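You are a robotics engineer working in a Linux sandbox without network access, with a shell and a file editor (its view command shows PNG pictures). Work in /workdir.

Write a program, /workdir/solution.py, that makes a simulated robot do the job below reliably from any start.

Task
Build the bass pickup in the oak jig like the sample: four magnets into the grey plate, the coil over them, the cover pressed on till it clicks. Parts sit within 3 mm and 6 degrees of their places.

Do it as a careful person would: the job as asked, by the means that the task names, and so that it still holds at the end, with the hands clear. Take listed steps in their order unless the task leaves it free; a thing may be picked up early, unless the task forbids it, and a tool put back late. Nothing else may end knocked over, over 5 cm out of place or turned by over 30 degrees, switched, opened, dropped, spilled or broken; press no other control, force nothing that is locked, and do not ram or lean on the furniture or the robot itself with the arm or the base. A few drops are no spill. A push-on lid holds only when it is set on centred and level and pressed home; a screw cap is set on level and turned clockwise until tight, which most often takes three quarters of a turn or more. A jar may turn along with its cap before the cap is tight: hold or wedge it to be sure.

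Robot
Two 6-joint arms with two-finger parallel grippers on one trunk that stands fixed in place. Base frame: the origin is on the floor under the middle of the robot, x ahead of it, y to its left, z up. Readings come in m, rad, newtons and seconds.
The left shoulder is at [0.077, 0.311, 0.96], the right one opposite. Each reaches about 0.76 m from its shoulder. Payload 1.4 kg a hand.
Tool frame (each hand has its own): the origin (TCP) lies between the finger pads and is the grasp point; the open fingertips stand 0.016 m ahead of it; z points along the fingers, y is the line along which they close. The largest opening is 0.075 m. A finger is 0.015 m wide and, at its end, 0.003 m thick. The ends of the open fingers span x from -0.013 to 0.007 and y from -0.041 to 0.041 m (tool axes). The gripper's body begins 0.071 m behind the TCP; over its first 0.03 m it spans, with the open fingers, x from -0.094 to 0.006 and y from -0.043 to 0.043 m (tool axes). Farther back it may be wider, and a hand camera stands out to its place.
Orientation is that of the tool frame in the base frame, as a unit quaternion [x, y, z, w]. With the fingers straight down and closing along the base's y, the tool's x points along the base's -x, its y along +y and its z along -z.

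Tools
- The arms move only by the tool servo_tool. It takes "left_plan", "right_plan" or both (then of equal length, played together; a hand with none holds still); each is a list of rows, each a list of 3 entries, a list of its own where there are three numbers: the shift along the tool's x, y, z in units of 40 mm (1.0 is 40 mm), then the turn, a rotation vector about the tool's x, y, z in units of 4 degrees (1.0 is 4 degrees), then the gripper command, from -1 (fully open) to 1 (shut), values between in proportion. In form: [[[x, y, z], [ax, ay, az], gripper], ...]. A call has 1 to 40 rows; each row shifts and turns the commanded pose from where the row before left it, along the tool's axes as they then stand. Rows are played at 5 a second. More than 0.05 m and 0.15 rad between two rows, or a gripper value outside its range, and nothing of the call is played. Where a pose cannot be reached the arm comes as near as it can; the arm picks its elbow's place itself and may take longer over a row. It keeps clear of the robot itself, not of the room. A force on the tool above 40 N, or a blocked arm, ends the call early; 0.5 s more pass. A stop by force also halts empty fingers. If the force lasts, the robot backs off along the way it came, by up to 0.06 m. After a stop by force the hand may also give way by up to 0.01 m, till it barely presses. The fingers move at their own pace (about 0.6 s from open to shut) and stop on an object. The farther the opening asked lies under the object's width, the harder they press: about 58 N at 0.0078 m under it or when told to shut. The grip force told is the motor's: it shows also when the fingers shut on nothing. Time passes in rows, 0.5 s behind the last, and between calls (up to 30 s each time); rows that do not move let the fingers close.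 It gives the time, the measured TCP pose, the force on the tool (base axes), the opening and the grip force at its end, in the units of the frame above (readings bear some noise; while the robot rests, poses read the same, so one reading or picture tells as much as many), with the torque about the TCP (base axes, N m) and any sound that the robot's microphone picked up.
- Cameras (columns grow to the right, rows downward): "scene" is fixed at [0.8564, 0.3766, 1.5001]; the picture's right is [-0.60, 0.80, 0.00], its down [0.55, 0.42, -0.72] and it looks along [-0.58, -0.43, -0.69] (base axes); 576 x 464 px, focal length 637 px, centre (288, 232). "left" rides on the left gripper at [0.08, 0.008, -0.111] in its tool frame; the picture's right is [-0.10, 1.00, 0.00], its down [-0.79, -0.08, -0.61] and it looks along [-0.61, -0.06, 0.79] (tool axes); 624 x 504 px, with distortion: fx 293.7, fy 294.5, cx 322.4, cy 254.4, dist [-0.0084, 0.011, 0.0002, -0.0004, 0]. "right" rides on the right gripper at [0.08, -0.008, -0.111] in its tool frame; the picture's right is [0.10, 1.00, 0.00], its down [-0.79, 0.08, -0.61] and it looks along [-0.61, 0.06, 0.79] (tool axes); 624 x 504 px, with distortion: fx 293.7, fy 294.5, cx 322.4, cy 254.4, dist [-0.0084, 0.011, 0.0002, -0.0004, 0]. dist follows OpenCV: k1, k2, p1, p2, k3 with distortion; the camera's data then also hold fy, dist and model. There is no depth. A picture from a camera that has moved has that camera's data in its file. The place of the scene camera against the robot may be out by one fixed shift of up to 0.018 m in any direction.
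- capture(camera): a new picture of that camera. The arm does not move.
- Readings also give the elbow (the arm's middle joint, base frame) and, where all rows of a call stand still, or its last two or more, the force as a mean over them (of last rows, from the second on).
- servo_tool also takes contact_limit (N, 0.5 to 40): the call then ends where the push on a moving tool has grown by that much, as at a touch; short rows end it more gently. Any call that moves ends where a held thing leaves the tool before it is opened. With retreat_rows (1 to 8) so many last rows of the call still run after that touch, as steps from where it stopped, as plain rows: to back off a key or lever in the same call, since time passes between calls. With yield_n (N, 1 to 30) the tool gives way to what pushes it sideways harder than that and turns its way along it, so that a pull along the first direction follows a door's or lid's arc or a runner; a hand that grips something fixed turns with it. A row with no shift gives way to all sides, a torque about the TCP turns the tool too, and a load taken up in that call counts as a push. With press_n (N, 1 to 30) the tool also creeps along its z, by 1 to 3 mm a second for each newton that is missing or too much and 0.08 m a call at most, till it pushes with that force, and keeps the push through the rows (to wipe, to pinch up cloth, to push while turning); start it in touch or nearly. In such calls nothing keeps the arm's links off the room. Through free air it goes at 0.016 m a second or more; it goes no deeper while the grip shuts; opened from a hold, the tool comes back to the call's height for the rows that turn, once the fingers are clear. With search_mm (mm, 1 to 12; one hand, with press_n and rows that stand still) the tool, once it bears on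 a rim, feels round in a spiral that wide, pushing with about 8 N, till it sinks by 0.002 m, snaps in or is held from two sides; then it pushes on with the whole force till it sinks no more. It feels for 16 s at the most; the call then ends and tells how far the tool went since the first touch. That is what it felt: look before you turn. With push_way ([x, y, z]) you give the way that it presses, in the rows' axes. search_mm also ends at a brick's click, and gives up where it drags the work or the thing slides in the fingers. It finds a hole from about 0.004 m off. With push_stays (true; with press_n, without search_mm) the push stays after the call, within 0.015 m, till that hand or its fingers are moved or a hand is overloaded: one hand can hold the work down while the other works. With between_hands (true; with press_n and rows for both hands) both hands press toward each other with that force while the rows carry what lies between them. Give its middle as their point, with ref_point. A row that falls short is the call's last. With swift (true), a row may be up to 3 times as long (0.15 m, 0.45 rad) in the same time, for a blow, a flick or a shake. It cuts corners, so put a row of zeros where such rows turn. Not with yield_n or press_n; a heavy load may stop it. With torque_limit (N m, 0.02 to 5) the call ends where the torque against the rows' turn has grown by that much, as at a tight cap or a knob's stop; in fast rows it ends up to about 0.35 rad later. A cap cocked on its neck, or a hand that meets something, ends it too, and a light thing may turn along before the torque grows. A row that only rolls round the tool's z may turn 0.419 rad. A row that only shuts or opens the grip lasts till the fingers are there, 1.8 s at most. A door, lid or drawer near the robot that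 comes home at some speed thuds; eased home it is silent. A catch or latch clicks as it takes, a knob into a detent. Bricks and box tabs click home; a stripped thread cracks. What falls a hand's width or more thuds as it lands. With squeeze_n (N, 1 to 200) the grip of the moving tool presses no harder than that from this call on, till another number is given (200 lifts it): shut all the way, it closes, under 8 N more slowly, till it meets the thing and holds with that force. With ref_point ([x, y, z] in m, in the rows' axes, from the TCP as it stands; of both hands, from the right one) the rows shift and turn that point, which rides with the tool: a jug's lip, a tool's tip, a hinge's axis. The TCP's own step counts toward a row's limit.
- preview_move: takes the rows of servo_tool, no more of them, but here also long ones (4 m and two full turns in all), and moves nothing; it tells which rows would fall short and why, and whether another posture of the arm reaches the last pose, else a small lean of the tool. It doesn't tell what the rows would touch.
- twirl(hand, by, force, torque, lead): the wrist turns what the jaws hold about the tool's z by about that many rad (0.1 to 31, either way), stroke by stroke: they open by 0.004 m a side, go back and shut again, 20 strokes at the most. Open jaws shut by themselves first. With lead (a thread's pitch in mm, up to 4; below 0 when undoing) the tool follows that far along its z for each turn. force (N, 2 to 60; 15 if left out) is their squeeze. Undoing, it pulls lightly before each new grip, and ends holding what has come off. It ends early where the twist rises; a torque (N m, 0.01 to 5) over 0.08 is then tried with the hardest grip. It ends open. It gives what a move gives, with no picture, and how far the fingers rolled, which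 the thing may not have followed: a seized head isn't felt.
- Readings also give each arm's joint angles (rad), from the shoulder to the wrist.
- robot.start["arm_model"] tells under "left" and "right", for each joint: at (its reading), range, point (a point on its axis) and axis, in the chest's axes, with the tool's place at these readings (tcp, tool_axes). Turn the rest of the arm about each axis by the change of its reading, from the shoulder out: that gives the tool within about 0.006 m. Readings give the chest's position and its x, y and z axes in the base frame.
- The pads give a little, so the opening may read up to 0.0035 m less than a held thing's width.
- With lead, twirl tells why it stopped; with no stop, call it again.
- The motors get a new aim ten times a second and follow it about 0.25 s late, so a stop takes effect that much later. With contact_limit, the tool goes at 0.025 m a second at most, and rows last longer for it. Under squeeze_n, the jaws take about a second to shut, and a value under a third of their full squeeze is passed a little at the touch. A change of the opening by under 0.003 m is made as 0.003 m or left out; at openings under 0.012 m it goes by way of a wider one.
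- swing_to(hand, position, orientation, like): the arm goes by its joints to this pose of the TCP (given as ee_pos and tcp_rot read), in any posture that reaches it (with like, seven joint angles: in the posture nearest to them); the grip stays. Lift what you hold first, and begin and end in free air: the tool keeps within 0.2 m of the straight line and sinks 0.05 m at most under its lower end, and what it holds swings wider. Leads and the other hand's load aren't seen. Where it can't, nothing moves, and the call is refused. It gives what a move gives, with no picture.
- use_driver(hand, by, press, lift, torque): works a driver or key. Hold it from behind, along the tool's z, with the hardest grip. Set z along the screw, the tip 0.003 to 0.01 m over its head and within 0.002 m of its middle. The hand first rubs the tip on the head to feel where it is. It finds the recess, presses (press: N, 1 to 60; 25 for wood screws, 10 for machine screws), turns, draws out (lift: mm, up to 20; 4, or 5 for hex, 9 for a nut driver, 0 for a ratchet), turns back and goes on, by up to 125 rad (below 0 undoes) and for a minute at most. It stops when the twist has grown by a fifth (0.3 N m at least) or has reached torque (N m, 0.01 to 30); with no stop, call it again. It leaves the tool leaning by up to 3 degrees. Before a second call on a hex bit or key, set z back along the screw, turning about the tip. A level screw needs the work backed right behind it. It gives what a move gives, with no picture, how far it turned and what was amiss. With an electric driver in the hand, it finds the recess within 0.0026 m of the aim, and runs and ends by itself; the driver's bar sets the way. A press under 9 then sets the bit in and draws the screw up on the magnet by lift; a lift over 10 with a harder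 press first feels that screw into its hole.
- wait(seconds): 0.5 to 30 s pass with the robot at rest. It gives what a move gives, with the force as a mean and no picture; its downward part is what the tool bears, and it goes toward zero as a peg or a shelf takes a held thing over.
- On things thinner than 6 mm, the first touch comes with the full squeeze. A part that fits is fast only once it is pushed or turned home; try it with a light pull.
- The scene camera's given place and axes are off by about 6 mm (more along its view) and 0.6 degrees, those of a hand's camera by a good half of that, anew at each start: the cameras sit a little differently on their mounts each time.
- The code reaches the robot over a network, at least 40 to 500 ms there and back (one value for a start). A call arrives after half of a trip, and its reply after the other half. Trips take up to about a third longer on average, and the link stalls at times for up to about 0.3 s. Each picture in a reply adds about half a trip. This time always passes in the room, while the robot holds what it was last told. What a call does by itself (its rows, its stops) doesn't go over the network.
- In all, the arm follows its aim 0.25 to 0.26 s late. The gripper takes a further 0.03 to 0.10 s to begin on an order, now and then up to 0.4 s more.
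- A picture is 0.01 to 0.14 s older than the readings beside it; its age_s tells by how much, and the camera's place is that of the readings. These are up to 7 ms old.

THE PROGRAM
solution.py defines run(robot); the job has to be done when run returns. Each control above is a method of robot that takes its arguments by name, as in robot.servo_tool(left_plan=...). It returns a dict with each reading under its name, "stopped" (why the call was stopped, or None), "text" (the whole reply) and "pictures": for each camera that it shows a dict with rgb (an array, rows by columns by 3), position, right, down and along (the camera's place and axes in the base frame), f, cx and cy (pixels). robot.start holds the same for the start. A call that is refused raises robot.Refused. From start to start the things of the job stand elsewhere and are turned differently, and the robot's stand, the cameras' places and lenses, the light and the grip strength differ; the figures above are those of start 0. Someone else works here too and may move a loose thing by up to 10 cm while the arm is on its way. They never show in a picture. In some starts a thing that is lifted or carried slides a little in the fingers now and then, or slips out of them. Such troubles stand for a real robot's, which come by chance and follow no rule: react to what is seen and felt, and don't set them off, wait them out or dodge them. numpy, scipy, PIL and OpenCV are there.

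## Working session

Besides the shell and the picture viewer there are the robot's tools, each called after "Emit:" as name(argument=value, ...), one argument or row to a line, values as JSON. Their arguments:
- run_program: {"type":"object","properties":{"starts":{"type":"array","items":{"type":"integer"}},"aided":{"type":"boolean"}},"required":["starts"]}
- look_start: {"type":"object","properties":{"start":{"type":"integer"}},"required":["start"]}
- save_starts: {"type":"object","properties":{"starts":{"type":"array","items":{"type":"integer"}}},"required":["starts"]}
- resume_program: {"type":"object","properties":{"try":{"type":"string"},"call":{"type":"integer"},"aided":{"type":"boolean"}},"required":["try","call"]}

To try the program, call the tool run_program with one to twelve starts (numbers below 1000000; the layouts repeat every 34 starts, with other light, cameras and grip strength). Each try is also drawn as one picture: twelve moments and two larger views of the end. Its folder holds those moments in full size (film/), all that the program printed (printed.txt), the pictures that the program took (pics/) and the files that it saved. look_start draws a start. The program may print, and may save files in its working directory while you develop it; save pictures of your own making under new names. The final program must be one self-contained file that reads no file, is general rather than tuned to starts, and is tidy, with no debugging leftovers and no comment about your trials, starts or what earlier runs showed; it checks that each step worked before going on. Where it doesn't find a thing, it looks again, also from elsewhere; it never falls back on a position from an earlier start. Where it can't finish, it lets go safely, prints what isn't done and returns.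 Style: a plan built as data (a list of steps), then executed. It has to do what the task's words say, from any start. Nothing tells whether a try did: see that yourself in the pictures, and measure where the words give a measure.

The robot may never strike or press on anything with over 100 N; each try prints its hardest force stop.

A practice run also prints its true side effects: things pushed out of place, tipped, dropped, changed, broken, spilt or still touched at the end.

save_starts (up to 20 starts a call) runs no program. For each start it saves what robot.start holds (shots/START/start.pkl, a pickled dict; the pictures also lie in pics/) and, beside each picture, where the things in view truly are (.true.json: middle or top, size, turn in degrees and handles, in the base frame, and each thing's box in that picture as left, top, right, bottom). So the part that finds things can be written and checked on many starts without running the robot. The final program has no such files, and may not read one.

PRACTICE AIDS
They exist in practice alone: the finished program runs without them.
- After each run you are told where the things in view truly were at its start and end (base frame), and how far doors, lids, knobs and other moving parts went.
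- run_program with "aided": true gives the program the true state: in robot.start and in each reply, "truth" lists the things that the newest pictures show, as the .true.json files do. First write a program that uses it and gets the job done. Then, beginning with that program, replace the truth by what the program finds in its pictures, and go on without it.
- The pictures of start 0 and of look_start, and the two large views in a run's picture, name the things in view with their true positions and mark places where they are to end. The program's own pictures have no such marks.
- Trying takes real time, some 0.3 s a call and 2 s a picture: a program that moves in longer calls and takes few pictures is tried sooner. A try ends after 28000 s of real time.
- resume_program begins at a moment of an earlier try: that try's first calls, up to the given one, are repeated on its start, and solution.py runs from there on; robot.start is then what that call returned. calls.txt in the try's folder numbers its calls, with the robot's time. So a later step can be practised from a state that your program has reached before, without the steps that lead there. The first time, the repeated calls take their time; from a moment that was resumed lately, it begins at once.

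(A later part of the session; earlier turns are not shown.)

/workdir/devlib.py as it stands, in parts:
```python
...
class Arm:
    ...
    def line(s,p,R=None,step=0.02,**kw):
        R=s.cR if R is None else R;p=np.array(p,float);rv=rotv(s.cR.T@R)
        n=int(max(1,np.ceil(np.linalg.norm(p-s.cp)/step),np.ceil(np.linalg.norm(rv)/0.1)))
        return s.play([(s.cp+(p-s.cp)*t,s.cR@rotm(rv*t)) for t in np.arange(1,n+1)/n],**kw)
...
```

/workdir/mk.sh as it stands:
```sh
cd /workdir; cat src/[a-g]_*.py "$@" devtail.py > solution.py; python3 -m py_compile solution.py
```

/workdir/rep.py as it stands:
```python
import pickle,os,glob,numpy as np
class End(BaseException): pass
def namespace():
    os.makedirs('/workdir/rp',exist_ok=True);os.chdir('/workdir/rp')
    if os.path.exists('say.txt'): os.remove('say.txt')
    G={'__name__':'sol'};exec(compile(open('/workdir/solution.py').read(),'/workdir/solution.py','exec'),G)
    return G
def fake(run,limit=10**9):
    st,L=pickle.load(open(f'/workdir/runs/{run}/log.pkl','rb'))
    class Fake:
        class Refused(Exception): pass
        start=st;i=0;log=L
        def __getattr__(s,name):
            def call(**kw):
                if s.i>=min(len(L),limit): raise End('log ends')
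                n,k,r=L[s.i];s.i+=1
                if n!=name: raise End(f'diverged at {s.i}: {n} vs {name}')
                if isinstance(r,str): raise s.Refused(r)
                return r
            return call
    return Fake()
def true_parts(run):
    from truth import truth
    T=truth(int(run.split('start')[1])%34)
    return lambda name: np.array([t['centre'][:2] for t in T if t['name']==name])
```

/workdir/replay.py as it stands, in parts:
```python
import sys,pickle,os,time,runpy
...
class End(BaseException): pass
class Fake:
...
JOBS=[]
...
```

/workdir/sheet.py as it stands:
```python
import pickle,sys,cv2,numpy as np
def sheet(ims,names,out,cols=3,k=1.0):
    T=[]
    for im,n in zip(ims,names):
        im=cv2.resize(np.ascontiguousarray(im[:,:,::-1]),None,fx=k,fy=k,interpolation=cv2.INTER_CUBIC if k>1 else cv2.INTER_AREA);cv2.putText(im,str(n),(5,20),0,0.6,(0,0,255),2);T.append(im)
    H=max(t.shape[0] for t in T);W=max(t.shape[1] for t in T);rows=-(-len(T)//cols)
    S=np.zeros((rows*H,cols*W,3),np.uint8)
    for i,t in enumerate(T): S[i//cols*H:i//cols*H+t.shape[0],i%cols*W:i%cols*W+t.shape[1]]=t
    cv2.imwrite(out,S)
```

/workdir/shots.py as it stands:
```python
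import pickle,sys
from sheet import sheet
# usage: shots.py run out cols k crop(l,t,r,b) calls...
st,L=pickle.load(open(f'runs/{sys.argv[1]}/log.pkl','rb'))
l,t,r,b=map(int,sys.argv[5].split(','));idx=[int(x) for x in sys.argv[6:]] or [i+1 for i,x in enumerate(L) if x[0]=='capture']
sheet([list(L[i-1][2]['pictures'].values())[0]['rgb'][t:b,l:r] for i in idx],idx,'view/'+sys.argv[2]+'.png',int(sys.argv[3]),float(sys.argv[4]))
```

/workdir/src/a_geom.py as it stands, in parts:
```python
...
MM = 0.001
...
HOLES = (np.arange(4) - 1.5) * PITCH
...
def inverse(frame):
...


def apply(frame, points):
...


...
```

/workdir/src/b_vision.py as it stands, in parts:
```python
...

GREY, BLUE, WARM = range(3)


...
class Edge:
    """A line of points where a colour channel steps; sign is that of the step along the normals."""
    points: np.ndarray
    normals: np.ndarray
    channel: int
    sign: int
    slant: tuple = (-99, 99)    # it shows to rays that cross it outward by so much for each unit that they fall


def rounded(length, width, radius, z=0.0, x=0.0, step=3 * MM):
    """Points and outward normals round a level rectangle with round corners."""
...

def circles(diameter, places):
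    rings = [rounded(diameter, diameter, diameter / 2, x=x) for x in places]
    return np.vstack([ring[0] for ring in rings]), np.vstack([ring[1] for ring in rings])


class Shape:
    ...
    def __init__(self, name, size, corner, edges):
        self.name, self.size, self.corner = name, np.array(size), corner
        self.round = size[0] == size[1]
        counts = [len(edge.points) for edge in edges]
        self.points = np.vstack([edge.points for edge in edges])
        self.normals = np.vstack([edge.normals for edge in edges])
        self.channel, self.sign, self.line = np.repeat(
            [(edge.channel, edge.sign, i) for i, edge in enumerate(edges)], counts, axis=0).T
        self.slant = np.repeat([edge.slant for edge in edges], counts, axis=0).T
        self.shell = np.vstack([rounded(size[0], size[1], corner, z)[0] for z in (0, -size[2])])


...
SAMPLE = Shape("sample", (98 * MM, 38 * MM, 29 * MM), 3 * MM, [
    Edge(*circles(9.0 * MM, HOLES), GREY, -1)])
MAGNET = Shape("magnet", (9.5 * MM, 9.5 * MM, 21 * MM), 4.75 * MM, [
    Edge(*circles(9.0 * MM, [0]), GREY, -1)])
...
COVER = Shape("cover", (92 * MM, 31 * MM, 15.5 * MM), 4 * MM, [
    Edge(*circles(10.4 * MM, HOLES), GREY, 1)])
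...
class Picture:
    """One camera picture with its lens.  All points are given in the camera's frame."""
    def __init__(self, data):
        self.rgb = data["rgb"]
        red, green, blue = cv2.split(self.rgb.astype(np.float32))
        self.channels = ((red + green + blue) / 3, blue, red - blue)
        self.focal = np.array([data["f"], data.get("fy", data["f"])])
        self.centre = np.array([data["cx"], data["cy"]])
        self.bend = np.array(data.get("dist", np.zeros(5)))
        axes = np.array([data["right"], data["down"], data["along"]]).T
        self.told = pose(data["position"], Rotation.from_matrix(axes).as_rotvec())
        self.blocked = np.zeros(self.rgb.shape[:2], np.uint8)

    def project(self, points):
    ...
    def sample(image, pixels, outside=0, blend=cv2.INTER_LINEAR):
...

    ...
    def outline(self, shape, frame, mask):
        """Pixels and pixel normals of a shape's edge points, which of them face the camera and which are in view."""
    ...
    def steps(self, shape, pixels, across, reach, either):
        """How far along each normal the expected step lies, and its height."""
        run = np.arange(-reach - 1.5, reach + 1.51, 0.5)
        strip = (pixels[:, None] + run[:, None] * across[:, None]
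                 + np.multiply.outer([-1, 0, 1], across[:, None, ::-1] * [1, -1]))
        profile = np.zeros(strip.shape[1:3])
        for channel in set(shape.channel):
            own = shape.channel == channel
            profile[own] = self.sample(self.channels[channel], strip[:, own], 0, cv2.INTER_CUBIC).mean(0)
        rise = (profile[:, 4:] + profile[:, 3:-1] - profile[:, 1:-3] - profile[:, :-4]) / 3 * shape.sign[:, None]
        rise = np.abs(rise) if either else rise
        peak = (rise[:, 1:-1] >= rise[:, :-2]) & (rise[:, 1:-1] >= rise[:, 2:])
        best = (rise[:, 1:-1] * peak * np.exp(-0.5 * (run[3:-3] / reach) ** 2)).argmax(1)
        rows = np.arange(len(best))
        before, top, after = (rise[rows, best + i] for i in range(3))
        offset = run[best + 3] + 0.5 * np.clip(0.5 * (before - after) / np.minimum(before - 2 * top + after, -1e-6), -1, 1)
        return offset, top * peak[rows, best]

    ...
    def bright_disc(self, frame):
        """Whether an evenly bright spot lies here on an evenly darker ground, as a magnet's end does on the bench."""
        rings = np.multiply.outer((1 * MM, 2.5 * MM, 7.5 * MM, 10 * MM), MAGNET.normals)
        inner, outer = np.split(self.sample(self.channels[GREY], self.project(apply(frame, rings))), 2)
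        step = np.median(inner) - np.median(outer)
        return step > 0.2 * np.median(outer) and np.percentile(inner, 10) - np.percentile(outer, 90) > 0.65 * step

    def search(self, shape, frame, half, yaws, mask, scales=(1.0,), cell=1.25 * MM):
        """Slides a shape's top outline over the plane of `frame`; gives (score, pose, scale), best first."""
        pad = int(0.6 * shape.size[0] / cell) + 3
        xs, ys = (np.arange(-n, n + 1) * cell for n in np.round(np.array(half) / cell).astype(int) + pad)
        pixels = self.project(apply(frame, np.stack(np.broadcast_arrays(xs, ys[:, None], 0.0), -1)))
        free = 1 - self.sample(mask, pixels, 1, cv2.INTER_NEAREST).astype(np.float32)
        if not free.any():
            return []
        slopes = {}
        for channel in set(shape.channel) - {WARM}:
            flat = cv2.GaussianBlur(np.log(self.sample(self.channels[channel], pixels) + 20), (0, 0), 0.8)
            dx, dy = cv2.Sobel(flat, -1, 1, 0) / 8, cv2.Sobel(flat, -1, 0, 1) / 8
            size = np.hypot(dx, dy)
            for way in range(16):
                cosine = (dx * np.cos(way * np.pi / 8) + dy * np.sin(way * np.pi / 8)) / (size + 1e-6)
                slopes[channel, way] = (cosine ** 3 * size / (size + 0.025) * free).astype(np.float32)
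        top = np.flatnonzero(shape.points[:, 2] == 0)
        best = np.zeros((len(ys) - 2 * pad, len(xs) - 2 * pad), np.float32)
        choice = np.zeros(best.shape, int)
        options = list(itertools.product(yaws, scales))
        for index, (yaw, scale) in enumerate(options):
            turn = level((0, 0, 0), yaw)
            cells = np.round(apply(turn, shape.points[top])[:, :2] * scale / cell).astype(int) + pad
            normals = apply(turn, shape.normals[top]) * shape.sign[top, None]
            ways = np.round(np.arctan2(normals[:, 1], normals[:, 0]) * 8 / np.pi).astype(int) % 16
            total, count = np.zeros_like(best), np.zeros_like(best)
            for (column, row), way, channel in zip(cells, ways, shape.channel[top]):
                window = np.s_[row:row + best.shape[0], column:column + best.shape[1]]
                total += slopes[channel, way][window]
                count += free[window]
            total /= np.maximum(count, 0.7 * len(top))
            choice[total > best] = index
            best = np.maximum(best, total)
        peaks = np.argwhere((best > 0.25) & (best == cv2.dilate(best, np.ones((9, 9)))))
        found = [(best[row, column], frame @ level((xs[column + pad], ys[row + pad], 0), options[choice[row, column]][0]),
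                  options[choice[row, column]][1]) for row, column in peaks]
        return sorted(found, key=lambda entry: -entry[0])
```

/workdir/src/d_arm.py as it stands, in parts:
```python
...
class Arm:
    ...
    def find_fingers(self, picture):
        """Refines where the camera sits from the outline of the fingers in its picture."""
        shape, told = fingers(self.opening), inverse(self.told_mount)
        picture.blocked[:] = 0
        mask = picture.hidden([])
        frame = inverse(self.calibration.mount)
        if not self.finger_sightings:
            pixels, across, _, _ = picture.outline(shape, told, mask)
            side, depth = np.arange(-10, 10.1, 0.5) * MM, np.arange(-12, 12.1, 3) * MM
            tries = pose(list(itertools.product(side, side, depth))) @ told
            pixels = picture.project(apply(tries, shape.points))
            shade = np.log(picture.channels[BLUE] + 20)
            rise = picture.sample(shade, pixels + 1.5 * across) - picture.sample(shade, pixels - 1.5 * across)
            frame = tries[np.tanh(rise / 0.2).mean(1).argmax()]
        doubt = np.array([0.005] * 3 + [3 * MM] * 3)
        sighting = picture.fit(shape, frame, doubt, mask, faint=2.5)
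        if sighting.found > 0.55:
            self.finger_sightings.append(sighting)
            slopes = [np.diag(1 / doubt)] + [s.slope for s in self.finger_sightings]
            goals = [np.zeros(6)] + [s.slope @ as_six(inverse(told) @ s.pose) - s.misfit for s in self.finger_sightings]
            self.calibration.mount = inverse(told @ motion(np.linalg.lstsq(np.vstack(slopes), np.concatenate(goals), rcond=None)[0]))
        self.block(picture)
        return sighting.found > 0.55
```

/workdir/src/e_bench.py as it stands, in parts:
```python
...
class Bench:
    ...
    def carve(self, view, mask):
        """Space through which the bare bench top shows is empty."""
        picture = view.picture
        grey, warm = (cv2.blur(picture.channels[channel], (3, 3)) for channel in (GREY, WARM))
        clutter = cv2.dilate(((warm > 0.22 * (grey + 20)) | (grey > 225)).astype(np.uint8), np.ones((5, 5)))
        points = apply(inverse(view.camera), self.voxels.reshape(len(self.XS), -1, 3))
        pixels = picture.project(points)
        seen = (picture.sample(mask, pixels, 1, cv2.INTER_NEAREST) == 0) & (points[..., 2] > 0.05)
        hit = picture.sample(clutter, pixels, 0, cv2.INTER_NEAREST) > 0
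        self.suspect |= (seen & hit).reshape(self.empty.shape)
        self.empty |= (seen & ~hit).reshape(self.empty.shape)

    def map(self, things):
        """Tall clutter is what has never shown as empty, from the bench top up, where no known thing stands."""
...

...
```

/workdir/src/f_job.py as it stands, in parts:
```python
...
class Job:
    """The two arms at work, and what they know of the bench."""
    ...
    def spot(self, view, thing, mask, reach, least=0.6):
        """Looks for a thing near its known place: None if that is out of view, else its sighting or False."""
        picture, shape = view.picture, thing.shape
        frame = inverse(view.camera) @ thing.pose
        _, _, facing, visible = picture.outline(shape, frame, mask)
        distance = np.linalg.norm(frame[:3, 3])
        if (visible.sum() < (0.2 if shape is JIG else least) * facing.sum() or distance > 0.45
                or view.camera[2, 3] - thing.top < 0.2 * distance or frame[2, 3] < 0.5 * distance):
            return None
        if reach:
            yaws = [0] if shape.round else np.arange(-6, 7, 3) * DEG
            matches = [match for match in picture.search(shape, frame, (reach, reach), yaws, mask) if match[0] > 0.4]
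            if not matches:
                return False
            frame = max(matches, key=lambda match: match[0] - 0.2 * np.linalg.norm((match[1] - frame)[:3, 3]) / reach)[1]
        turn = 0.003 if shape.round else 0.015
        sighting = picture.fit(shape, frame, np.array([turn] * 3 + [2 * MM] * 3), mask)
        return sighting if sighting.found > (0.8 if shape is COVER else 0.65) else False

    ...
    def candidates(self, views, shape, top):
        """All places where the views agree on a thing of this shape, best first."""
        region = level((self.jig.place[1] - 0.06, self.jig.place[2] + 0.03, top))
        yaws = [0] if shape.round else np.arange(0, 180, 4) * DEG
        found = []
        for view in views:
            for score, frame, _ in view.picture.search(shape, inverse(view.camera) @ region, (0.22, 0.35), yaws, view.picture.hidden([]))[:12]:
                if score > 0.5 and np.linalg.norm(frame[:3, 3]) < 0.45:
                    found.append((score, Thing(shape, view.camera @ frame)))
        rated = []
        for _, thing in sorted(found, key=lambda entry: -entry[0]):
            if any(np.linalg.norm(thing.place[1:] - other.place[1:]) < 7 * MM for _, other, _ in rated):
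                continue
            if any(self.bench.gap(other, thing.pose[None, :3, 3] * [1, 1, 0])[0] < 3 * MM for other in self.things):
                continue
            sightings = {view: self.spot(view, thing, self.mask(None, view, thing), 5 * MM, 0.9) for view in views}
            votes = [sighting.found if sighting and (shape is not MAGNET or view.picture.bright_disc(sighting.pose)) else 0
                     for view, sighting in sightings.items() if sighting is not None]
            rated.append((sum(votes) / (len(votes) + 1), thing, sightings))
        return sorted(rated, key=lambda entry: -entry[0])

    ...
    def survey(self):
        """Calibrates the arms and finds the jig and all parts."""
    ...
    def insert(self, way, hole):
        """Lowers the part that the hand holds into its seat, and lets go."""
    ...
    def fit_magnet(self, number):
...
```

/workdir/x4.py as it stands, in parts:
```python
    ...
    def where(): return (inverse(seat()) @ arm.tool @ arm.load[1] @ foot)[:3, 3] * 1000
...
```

View /workdir/view/a.png

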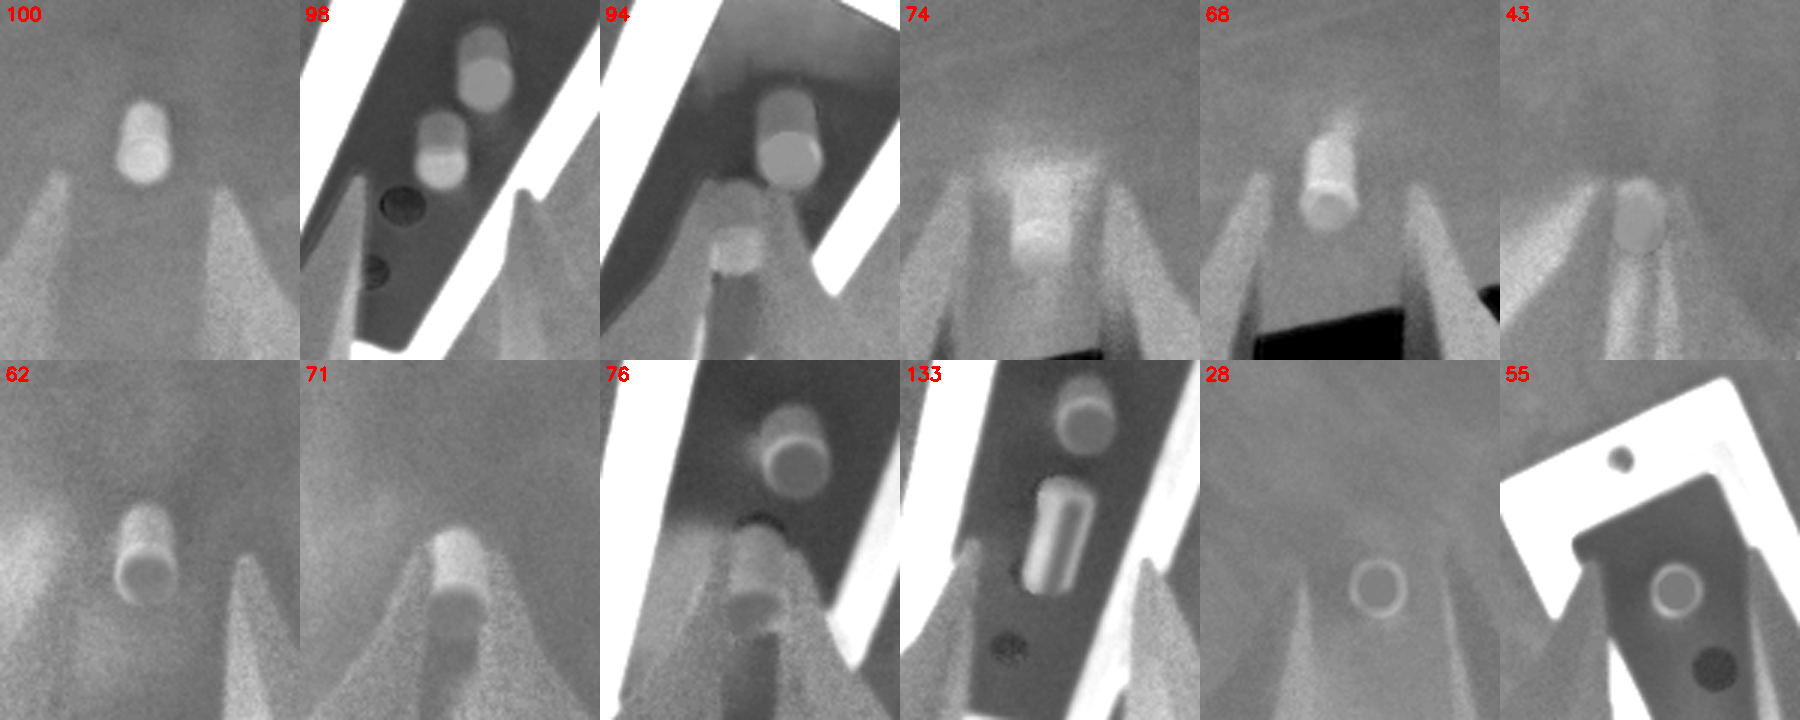

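```bash
cd /workdir && python3 - <<'EOF'
p='src/b_vision.py';s=open(p).read()
def rep(a,b,n=1):
    global s
    assert s.count(a)>=1,a
    s=s.replace(a,b)
rep("GREY, BLUE, WARM = range(3)\n","GREY, BLUE, WARM, TINT = range(4)\n")
rep('''    """A line of points where a colour channel steps; sign is that of the step along the normals."""''','''    """A line of points where one of these colour channels steps; sign is that of the step along the normals."""''')
rep("    channel: int\n","    channels: list\n")
rep('''        self.channel, self.sign, self.line = np.repeat(
            [(edge.channel, edge.sign, i) for i, edge in enumerate(edges)], counts, axis=0).T
''','''        self.edges = edges
        self.line = np.repeat(range(len(edges)), counts)
        self.sign = np.repeat([edge.sign for edge in edges], counts)
        self.uses = np.repeat([np.isin(range(4), edge.channels) for edge in edges], counts, axis=0)
''')
for c in ('GREY','BLUE','WARM'): s=s.replace(f'), {c}, ',f'), [{c}], ')
rep("Edge(*circles(9.0 * MM, [0]), [GREY], -1)","Edge(*circles(9.2 * MM, [0]), [GREY, TINT], -1)")
rep("Edge(*circles(9.0 * MM, HOLES), [GREY], -1)","Edge(*circles(9.2 * MM, HOLES), [GREY], -1)")
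rep("self.channels = ((red + green + blue) / 3, blue, red - blue)","self.channels = np.dstack([(red + green + blue) / 3, blue, red - blue, 100 * (red + 20) / (blue + 20)])")
rep('''        profile = np.zeros(strip.shape[1:3])
        for channel in set(shape.channel):
            own = shape.channel == channel
            profile[own] = self.sample(self.channels[channel], strip[:, own], 0, cv2.INTER_CUBIC).mean(0)
        rise = (profile[:, 4:] + profile[:, 3:-1] - profile[:, 1:-3] - profile[:, :-4]) / 3 * shape.sign[:, None]
        rise = np.abs(rise) if either else rise
''','''        profile = self.sample(self.channels, strip, 0, cv2.INTER_CUBIC).mean(0) * shape.sign[:, None, None]
        rise = (profile[:, 4:] + profile[:, 3:-1] - profile[:, 1:-3] - profile[:, :-4]) / 3
        rise = np.where(shape.uses[:, None], np.abs(rise) if either else rise, -np.inf).max(-1)
''')
rep("self.sample(self.channels[GREY], self.project(apply(frame, rings))), 2)","self.sample(self.channels, self.project(apply(frame, rings)))[..., GREY], 2)")
rep('''        slopes = {}
        for channel in set(shape.channel) - {WARM}:
            flat = cv2.GaussianBlur(np.log(self.sample(self.channels[channel], pixels) + 20), (0, 0), 0.8)
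            dx, dy = cv2.Sobel(flat, -1, 1, 0) / 8, cv2.Sobel(flat, -1, 0, 1) / 8
            size = np.hypot(dx, dy)
            for way in range(16):
                cosine = (dx * np.cos(way * np.pi / 8) + dy * np.sin(way * np.pi / 8)) / (size + 1e-6)
                slopes[channel, way] = (cosine ** 3 * size / (size + 0.025) * free).astype(np.float32)
        top = np.flatnonzero(shape.points[:, 2] == 0)
''','''        top = np.flatnonzero(shape.points[:, 2] == 0)
        plan = self.sample(self.channels, pixels)
        bearings = np.arange(16, dtype=np.float32)[:, None, None] * np.float32(np.pi / 8)
        fits = {}
        for channel in np.flatnonzero(shape.uses[top].any(0)):
            flat = cv2.GaussianBlur(np.log(plan[..., channel] + 20), (0, 0), 0.8)
            dx, dy = cv2.Sobel(flat, -1, 1, 0) / 8, cv2.Sobel(flat, -1, 0, 1) / 8
            size = np.hypot(dx, dy)
            cosine = (dx * np.cos(bearings) + dy * np.sin(bearings)) / (size + 1e-6)
            fits[channel] = cosine * cosine * cosine * (size / (size + 0.025) * free)
        slopes = {line: np.max([fits[channel] for channel in shape.edges[line].channels], 0) for line in set(shape.line[top])}
''')
rep('''            for (column, row), way, channel in zip(cells, ways, shape.channel[top]):''','''            for (column, row), way, line in zip(cells, ways, shape.line[top]):''')
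rep("total += slopes[channel, way][window]","total += slopes[line][way][window]")
open(p,'w').write(s)
p='src/d_arm.py';s=open(p).read()
rep("picture.channels[BLUE]","picture.channels[..., BLUE]")
open(p,'w').write(s)
p='src/e_bench.py';s=open(p).read()
rep("picture.channels[channel]","picture.channels[..., channel]")
open(p,'w').write(s)
p='src/f_job.py';s=open(p).read()
a=s.index("            votes = [sighting.found if sighting and");b=s.index("            rated.append((sum(votes)")
s=s[:a]+'''            votes = [sighting.found if sighting else 0 for sighting in sightings.values() if sighting is not None]
            if shape is MAGNET and not any(view.picture.bright_disc(sighting.pose) for view, sighting in sightings.items() if sighting):
                votes = []
'''+s[b:]
open(p,'w').write(s)
EOF
sh mk.sh; cat > t8.py <<'EOF'
pic=Picture(L[99][2]['pictures']['right'])
EOF
python3 replay.py 018_start113 100; grep -n "^magnet\|^cover\|^coil\|^sample\|fitted\|load" rp/say.txt | sed 's/np.float64//g; s/array//g; s/[()]//g; s/  */ /g' | cut -c1-200; tail -4 rp/say.txt
```

```text
log ends
cpu 26.4
34:sample [0.64, [ 92., 486., -250.], 0.5, [ 88., 487., -231.], 0.49, [ 92., 487., -268.], 0.0, [ 96., 488., -286.]]
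37:coil [0.82, [112., 355., -44.], 0.44, [112., 351., -34.], 0.27, [112., 360., -58.]]
43:cover [0.75, [ 96., 345., -226.], 0.2, [ 96., 343., -207.], 0.0, [ 96., 348., -244.], 0.0, [ 96., 349., -263.]]
47:magnet [0.8, [ -0., 361., 102.], 0.72, [ 0., 314., 121.], 0.67, [ -0., 459., 170.], 0.5, [ 0., 399., -214.], 0.0, [ 0., 575., -184.], 0.0, [ 0., 576., -145.], 0.0, [ 0., 273., -43.]]
106: load 1.0 1.0 [-0.01 0.01 0. 0.18 -0.01 -0.28] 0.0081
113: load 1.0 1.0 [-0.01 0.01 0. 0.11 -0.03 -0.28] 0.0081
118: load 1.0 0.62 [ 0.01 0.01 0. 0.35 0.15 -0.09] 0.0081
124: load 1.0 0.62 [ 0.02 0.03 0. 0.29 0.24 -0.09] 0.0081
131: load 1.0 0.62 [ 0.02 0.03 0. 0.34 0.25 -0.11] 0.0081
138: load 1.0 0.62 [ 0.02 0.03 0. 0.28 0.22 -0.1 ] 0.0081
145: load 1.0 0.75 [-0.01 0.04 0. 0.11 -0.05 -0.31] 0.0081
153: fitted 3 True [28.33 -0.39 16. ] -0.017724501440074855
187: load 1.0 0.5 [ 0. 0.08 -0. 0.78 0.82 0.55] 0.0081
192: load 1.0 0.62 [-0.02 0.09 0. 0.51 -0.26 0.16] 0.0081
199: load 1.0 0.94 [-0. 0.17 0. 0.83 0.06 0.19] 0.0077
207: load 1.0 0.62 [-0.08 0.07 0. 0.35 0.66 0.23] 0.0077
215: load 1.0 0.5 [-0.09 0.08 0. 0.44 0.59 0.26] 0.0077
223: load 1.0 0.88 [0.01 0.16 0. 0.85 0.04 0.23] 0.0077
232: load 1.0 0.62 [-0.04 0.04 0. 0.22 0.65 0.19] 0.0081
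242: fitted 3 True [28.39 0.26 16. ] 0.1893480253379707
243: fitted 2 True [10.48 0.39 16. ] -0.0020344237934430878
   #100 capture right
       coil seen 0.66 found 0.99 ok dc 1.9 [-2.5  2.1  1.  -0.5  0.7 -1. ] [111.8 348.8 -44. ]
       magnet seen 1.00 found 0.88 ok dc 3.4 [-0.   0.   0.  -0.7 -0.3 -0.3] [  0.  357.9 104.6]
       magnet seen 1.00 found 1.00 ok dc 0.7 [-0.   0.   0.   0.1  0.1 -0.3] [  0.  454.6 169.1]
```

```bash
cd /workdir && sed -i 's/(0.8 if shape is COVER else 0.65)/(0.8 if shape in (COVER, SAMPLE) else 0.65)/' src/f_job.py && sh mk.sh
```

```text
(no output)
```

Emit:
run_program(
  starts=[113],
  aided=true,
)

```text
start 113: the program ran to its end; ended at 159 s after 74 calls; force stops 0; side effects: none; picture: runs/019_start113/film.png
truly, at the start (base frame, m): copper coil middle [0.361, -0.045, 0.806], turned -68.0 degrees; rod magnet middle [0.466, 0.167, 0.81], turned 126.0 degrees; rod magnet middle [0.37, 0.103, 0.81], turned 46.0 degrees; rod magnet middle [0.321, 0.122, 0.81], turned 81.0 degrees; rod magnet middle [0.406, -0.213, 0.81], turned -103.0 degrees; black pickup cover middle [0.352, -0.225, 0.808], turned 95.0 degrees; mounted sample pickup middle [0.48, -0.25, 0.814], turned -90.0 degrees; grey bobbin plate middle [0.485, -0.1, 0.817], turned -90.0 degrees; ink pad lid middle [0.585, -0.165, 0.814], turned to -0.0 degrees (shut 0.0, open 115.0); black ink pad middle [0.587, -0.165, 0.806], turned -90.0 degrees; rubber stamp middle [0.6, -0.06, 0.839], turned -90.0 degrees; mahogany offcut middle [0.68, -0.29, 0.822], turned -90.0 degrees
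truly, at the end (base frame, m): copper coil middle [0.361, -0.045, 0.806], turned -68.0 degrees; rod magnet middle [0.466, 0.167, 0.81], turned 126.0 degrees; rod magnet middle [0.37, 0.103, 0.81], turned 46.0 degrees; rod magnet middle [0.321, 0.122, 0.81], turned 81.0 degrees; rod magnet middle [0.485, -0.072, 0.826], turned -83.0 degrees; black pickup cover middle [0.352, -0.225, 0.808], turned 95.0 degrees; grey bobbin plate middle [0.485, -0.1, 0.817], turned -90.0 degrees; rubber stamp middle [0.6, -0.06, 0.839], turned -90.0 degrees; white index card middle [0.63, 0.26, 0.8], turned -90.0 degrees; maple finish sample middle [0.67, 0.12, 0.806], turned -86.0 degrees; ink pad lid middle [0.585, -0.165, 0.814], turned to -0.0 degrees (shut 0.0, open 115.0); black ink pad middle [0.587, -0.165, 0.806], turned -90.0 degrees; mounted sample pickup middle [0.48, -0.25, 0.814], turned -90.0 degrees
truly, parts that move: ink pad lid turns from 0 (shut) to 115 (open) degrees: -0 at the start, -0 to -0 on the way, -0 at the end
un
    job.fit_magnet(number)
    ~~~~~~~~~~~~~~^^^^^^^^
  File "solution.py", line 1198, in fit_magnet
    self.fit(MAGNET, self.order[number])
    ~~~~~~~~^^^^^^^^^^^^^^^^^^^^^^^^^^^^
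  File "solution.py", line 1181, in fit
    self.pick(thing, way)
    ~~~~~~~~~^^^^^^^^^^^^
  File "solution.py", line 1091, in pick
    self.aim_at(arm, target, tips, 2.2 * MM, 3, thing)
    ~~~~~~~~~~~^^^^^^^^^^^^^^^^^^^^^^^^^^^^^^^^^^^^^^^
  File "solution.py", line 1052, in aim_at
    raise Trouble(f"the {watch.shape.name} is no longer where it was")
<run_path>.Trouble: the magnet is no longer where it was
```

```bash
cd /workdir && grep -B22 "^Traceback" runs/019_start113/say.txt | cut -c1-170; python3 shots.py 019_start113 a 3 5 270,155,370,275 68 71 74
```

```text
   #63 t=143.6 servo r 2  [0.3189, 0.1336, 0.8715] F [3.4, 7.3, -0.2] op 0.0229 0.0 
   #64 t=145.8 servo r 7  [0.3155, 0.135, 0.8486] F [0.1, -0.9, 1.3] op 0.0229 0.0 
   #65 capture right
       magnet seen 1.00 found 0.81 ok dc 1.9 [ 0.  -0.   0.  -0.1 -0.1  0.5] [  0.  358.  104.8]
       magnet seen 1.00 found 1.00 ok dc 1.0 [-0.   0.1  0.  -0.1  0.  -0.2] [  0.  309.3 124.5]
  aim [0.78 0.05 1.05] 0.78 [  5.86  12.7   11.2  -14.52  10.     4.73]
   #66 t=147.6 servo r 2  [0.3166, 0.1344, 0.8557] F [-2.2, -2.2, -2.7] op 0.0229 0.1 
   #67 t=149.8 servo r 7  [0.315, 0.1358, 0.8301] F [4.9, 9.0, 1.5] op 0.0229 0.0 
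   #68 capture right
       magnet seen 1.00 found 0.81 ok dc 2.6 [ 0.  -0.  -0.  -0.5 -0.6  0.2] [  0.  358.  104.9]
       magnet seen 1.00 found 0.81 ok dc 1.8 [-0.  -0.   0.   0.1  0.  -0.6] [  0.  309.3 124.6]
  aim [-0.24  0.03 -2.1 ] 0.24000000000000002 [  5.48  13.44  11.02 -14.2    7.37   5.03]
   #69 t=151.8 servo r 3  [0.3168, 0.1327, 0.8513] F [-3.9, -3.6, -3.3] op 0.0229 0.0 
   #70 t=154.1 servo r 7  [0.3157, 0.1358, 0.8351] F [0.6, 0.4, 2.1] op 0.0229 0.0 
   #71 capture right
       magnet seen 1.00 found 0.81 ok dc 7.9 [ 0.   0.  -0.  -0.4  1.1  0.6] [  0.  358.3 105. ]
       magnet seen 1.00 found 0.69 ok dc 4.4 [ 0.  -0.1 -0.  -0.5  0.5 -0.5] [  0.  309.4 124.6]
  aim [0.59 1.26 3.22] 1.26 [  4.41   9.15  10.41 -11.51   5.79   4.93]
   #72 t=156.1 servo r 3  [0.3171, 0.1325, 0.8527] F [-1.0, 0.4, -3.6] op 0.0229 0.0 
   #73 t=158.3 servo r 7  [0.3161, 0.1357, 0.8321] F [0.2, 0.3, 2.6] op 0.0229 0.2 
   #74 capture right
       magnet seen 1.00 found 0.75 ok dc 1.4 [ 0.   0.  -0.  -0.3  0.2  0.6] [  0.  358.2 105.1]
Traceback (most recent call last):
```

View /workdir/view/a.png

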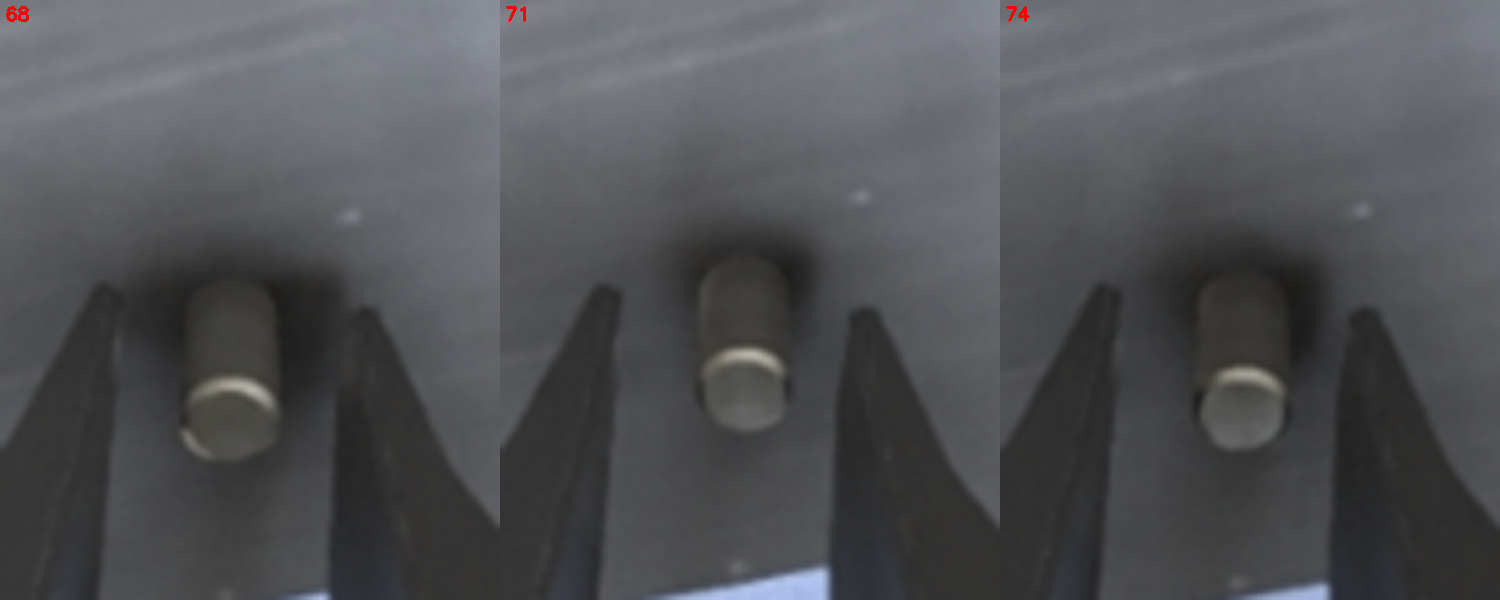

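```bash
cd /workdir && python3 - <<'EOF'
def edit(p,*pairs):
    s=open(p).read()
    for a,b in pairs:
        assert a in s,a
        s=s.replace(a,b)
    open(p,'w').write(s)
open('ed.py','w').write('''def edit(p,*pairs):
    p='/workdir/src/'+p;s=open(p).read()
    for a,b in pairs:
        assert a in s,a
        s=s.replace(a,b)
    open(p,'w').write(s)
''')
edit('src/b_vision.py',
('''def circles(diameter, places):
    rings = [rounded(diameter, diameter, diameter / 2, x=x) for x in places]
''','''def circles(diameter, places=(0,), heights=(0,), step=3 * MM):
    rings = [rounded(diameter, diameter, diameter / 2, z, x, step) for x in places for z in heights]
'''),
("Edge(*circles(9.2 * MM, [0]), [GREY, TINT], -1)","""Edge(*circles(9.3 * MM, heights=[-0.7 * MM], step=1.5 * MM), [GREY, TINT], -1),
    Edge(*circles(9.5 * MM, heights=np.arange(-4, -14, -3) * MM, step=1.5 * MM), [TINT], -1, (-0.09, 0.09))"""),
("top = np.flatnonzero(shape.points[:, 2] == 0)","top = np.flatnonzero(shape.line < shape.faces)"),
("        self.edges = edges\n","        self.edges = edges\n"),
("top = np.flatnonzero(shape.line < shape.faces)","top = np.flatnonzero(shape.points[:, 2] > -1 * MM)"),
("7.5 * MM, 10 * MM), MAGNET.normals)","7.5 * MM, 10 * MM), circles(10 * MM)[1])"),
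)
EOF
sh mk.sh; cat > t8.py <<'EOF'
from rep import *
import sys,cv2
sys.path.insert(0,'/workdir')
from sheet import sheet
G=namespace();globals().update({k:v for k,v in G.items() if not k.startswith('__')})
run=sys.argv[1];F=fake(run);job=Job(F);ims=[];lab=[]
spot=Job.spot
def myspot(self,view,thing,mask,reach,least=0.6):
    r=spot(self,view,thing,mask,reach,least)
    if thing.shape is MAGNET and r is not None and F.i>26:
        fr=r.pose if r else inverse(view.camera)@thing.pose
        px,ac,fa,vi=view.picture.outline(MAGNET,fr,mask);c=np.round(px.mean(0)).astype(int);k=5
        im=cv2.resize(cv2.getRectSubPix(view.picture.rgb,(41,41),tuple(map(float,c))),None,fx=k,fy=k,interpolation=cv2.INTER_CUBIC)
        for p in px[vi]: cv2.circle(im,tuple(np.round((p-c+20.5)*k-.5).astype(int)),1,(0,255,0) if r else (255,0,0),-1)
        ims.append(im);lab.append('%d %.2f'%(F.i,r.found if r else 0))
    return r
Job.spot=myspot
try:
    job.survey()
    for n in range(4): job.fit_magnet(n)
except (End,Trouble) as e: print(e)
sheet(ims[:45],lab,'/workdir/view/a.png',9,1)
EOF
python3 t8.py 019_start113
```

```text
not all parts are to be seenTraceback (most recent call last):
  File "/workdir/t8.py", line 22, in <module>
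    sheet(ims[:45],lab,'/workdir/view/a.png',9,1)
    ~~~~~^^^^^^^^^^^^^^^^^^^^^^^^^^^^^^^^^^^^^^^^
  File "/workdir/sheet.py", line 6, in sheet
    H=max(t.shape[0] for t in T);W=max(t.shape[1] for t in T);rows=-(-len(T)//cols)
ValueError: max() iterable argument is empty
```

View /workdir/view/a.png

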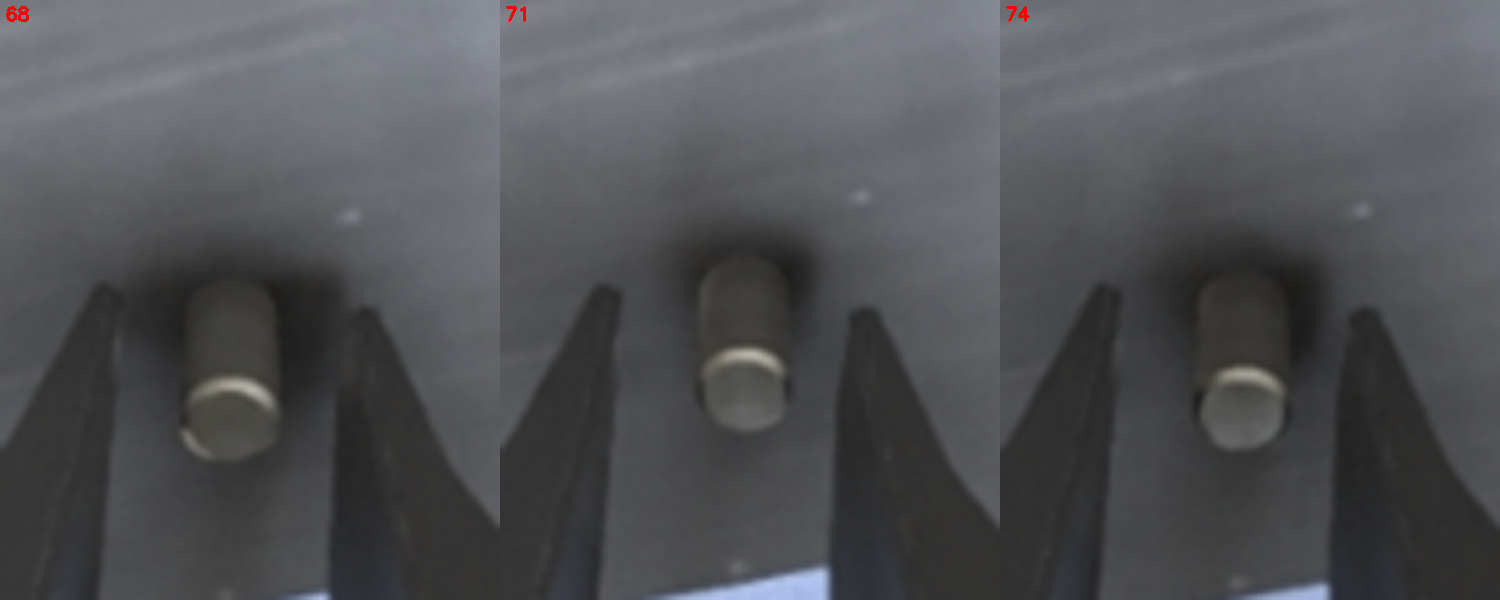

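```bash
cd /workdir && python3 - <<'EOF'
from ed import edit
edit('b_vision.py',("""[GREY, TINT], -1),
    Edge(*circles(9.5 * MM, heights=np.arange(-4, -14, -3) * MM, step=1.5 * MM), [TINT], -1, (-0.09, 0.09))""","[GREY, TINT], -1)"))
edit('f_job.py',("(0.8 if shape in (COVER, SAMPLE) else 0.65)","(0.8 if shape in (COVER, SAMPLE) else 0.5 if shape is MAGNET else 0.65)"))
EOF
sh mk.sh; python3 t8.py 019_start113
```

```text
log ends
```

View /workdir/view/a.png

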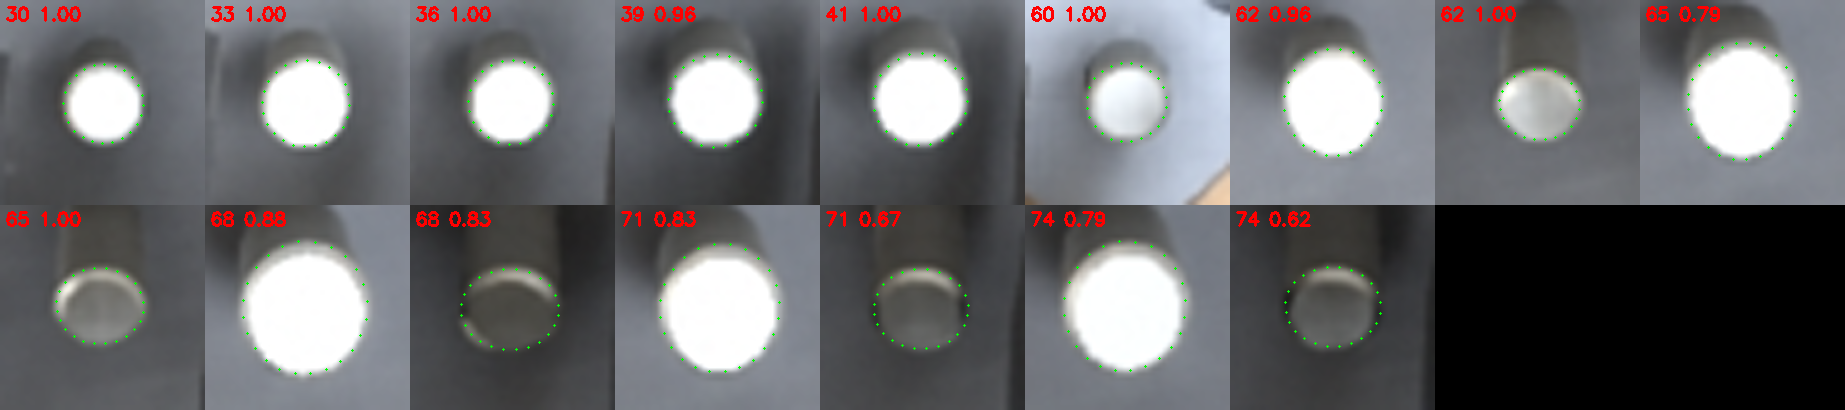

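Emit:
run_program(
  starts=[113],
  aided=true,
)

```text
start 113: the program ran to its end; ended at 431 s after 241 calls; force stops 0; side effects: none; picture: runs/020_start113/film.png
truly, at the start (base frame, m): copper coil middle [0.361, -0.045, 0.806], turned -68.0 degrees; rod magnet middle [0.466, 0.167, 0.81], turned 126.0 degrees; rod magnet middle [0.37, 0.103, 0.81], turned 46.0 degrees; rod magnet middle [0.321, 0.122, 0.81], turned 81.0 degrees; rod magnet middle [0.406, -0.213, 0.81], turned -103.0 degrees; black pickup cover middle [0.352, -0.225, 0.808], turned 95.0 degrees; mounted sample pickup middle [0.48, -0.25, 0.814], turned -90.0 degrees; grey bobbin plate middle [0.485, -0.1, 0.817], turned -90.0 degrees; ink pad lid middle [0.585, -0.165, 0.814], turned to -0.0 degrees (shut 0.0, open 115.0); black ink pad middle [0.587, -0.165, 0.806], turned -90.0 degrees; rubber stamp middle [0.6, -0.06, 0.839], turned -90.0 degrees; mahogany offcut middle [0.68, -0.29, 0.822], turned -90.0 degrees
truly, at the end (base frame, m): copper coil middle [0.485, -0.099, 0.827], turned -89.0 degrees; rod magnet middle [0.485, -0.128, 0.826], turned 45.0 degrees; rod magnet middle [0.485, -0.11, 0.826], turned 156.0 degrees; rod magnet middle [0.485, -0.09, 0.826], turned -154.0 degrees; rod magnet middle [0.485, -0.071, 0.826], turned -89.0 degrees; black pickup cover middle [0.486, -0.1, 0.83], turned 91.0 degrees; mounted sample pickup middle [0.48, -0.25, 0.814], turned -90.0 degrees
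truly, parts that move: ink pad lid turns from 0 (shut) to 115 (open) degrees: -0 at the start, -0 to -0 on the way, -0 at the end; control plate volume knob turns from 0 (shut) to 300 (open) degrees: 0 at the start, 0 to 0 on the way, 0 at the end
```

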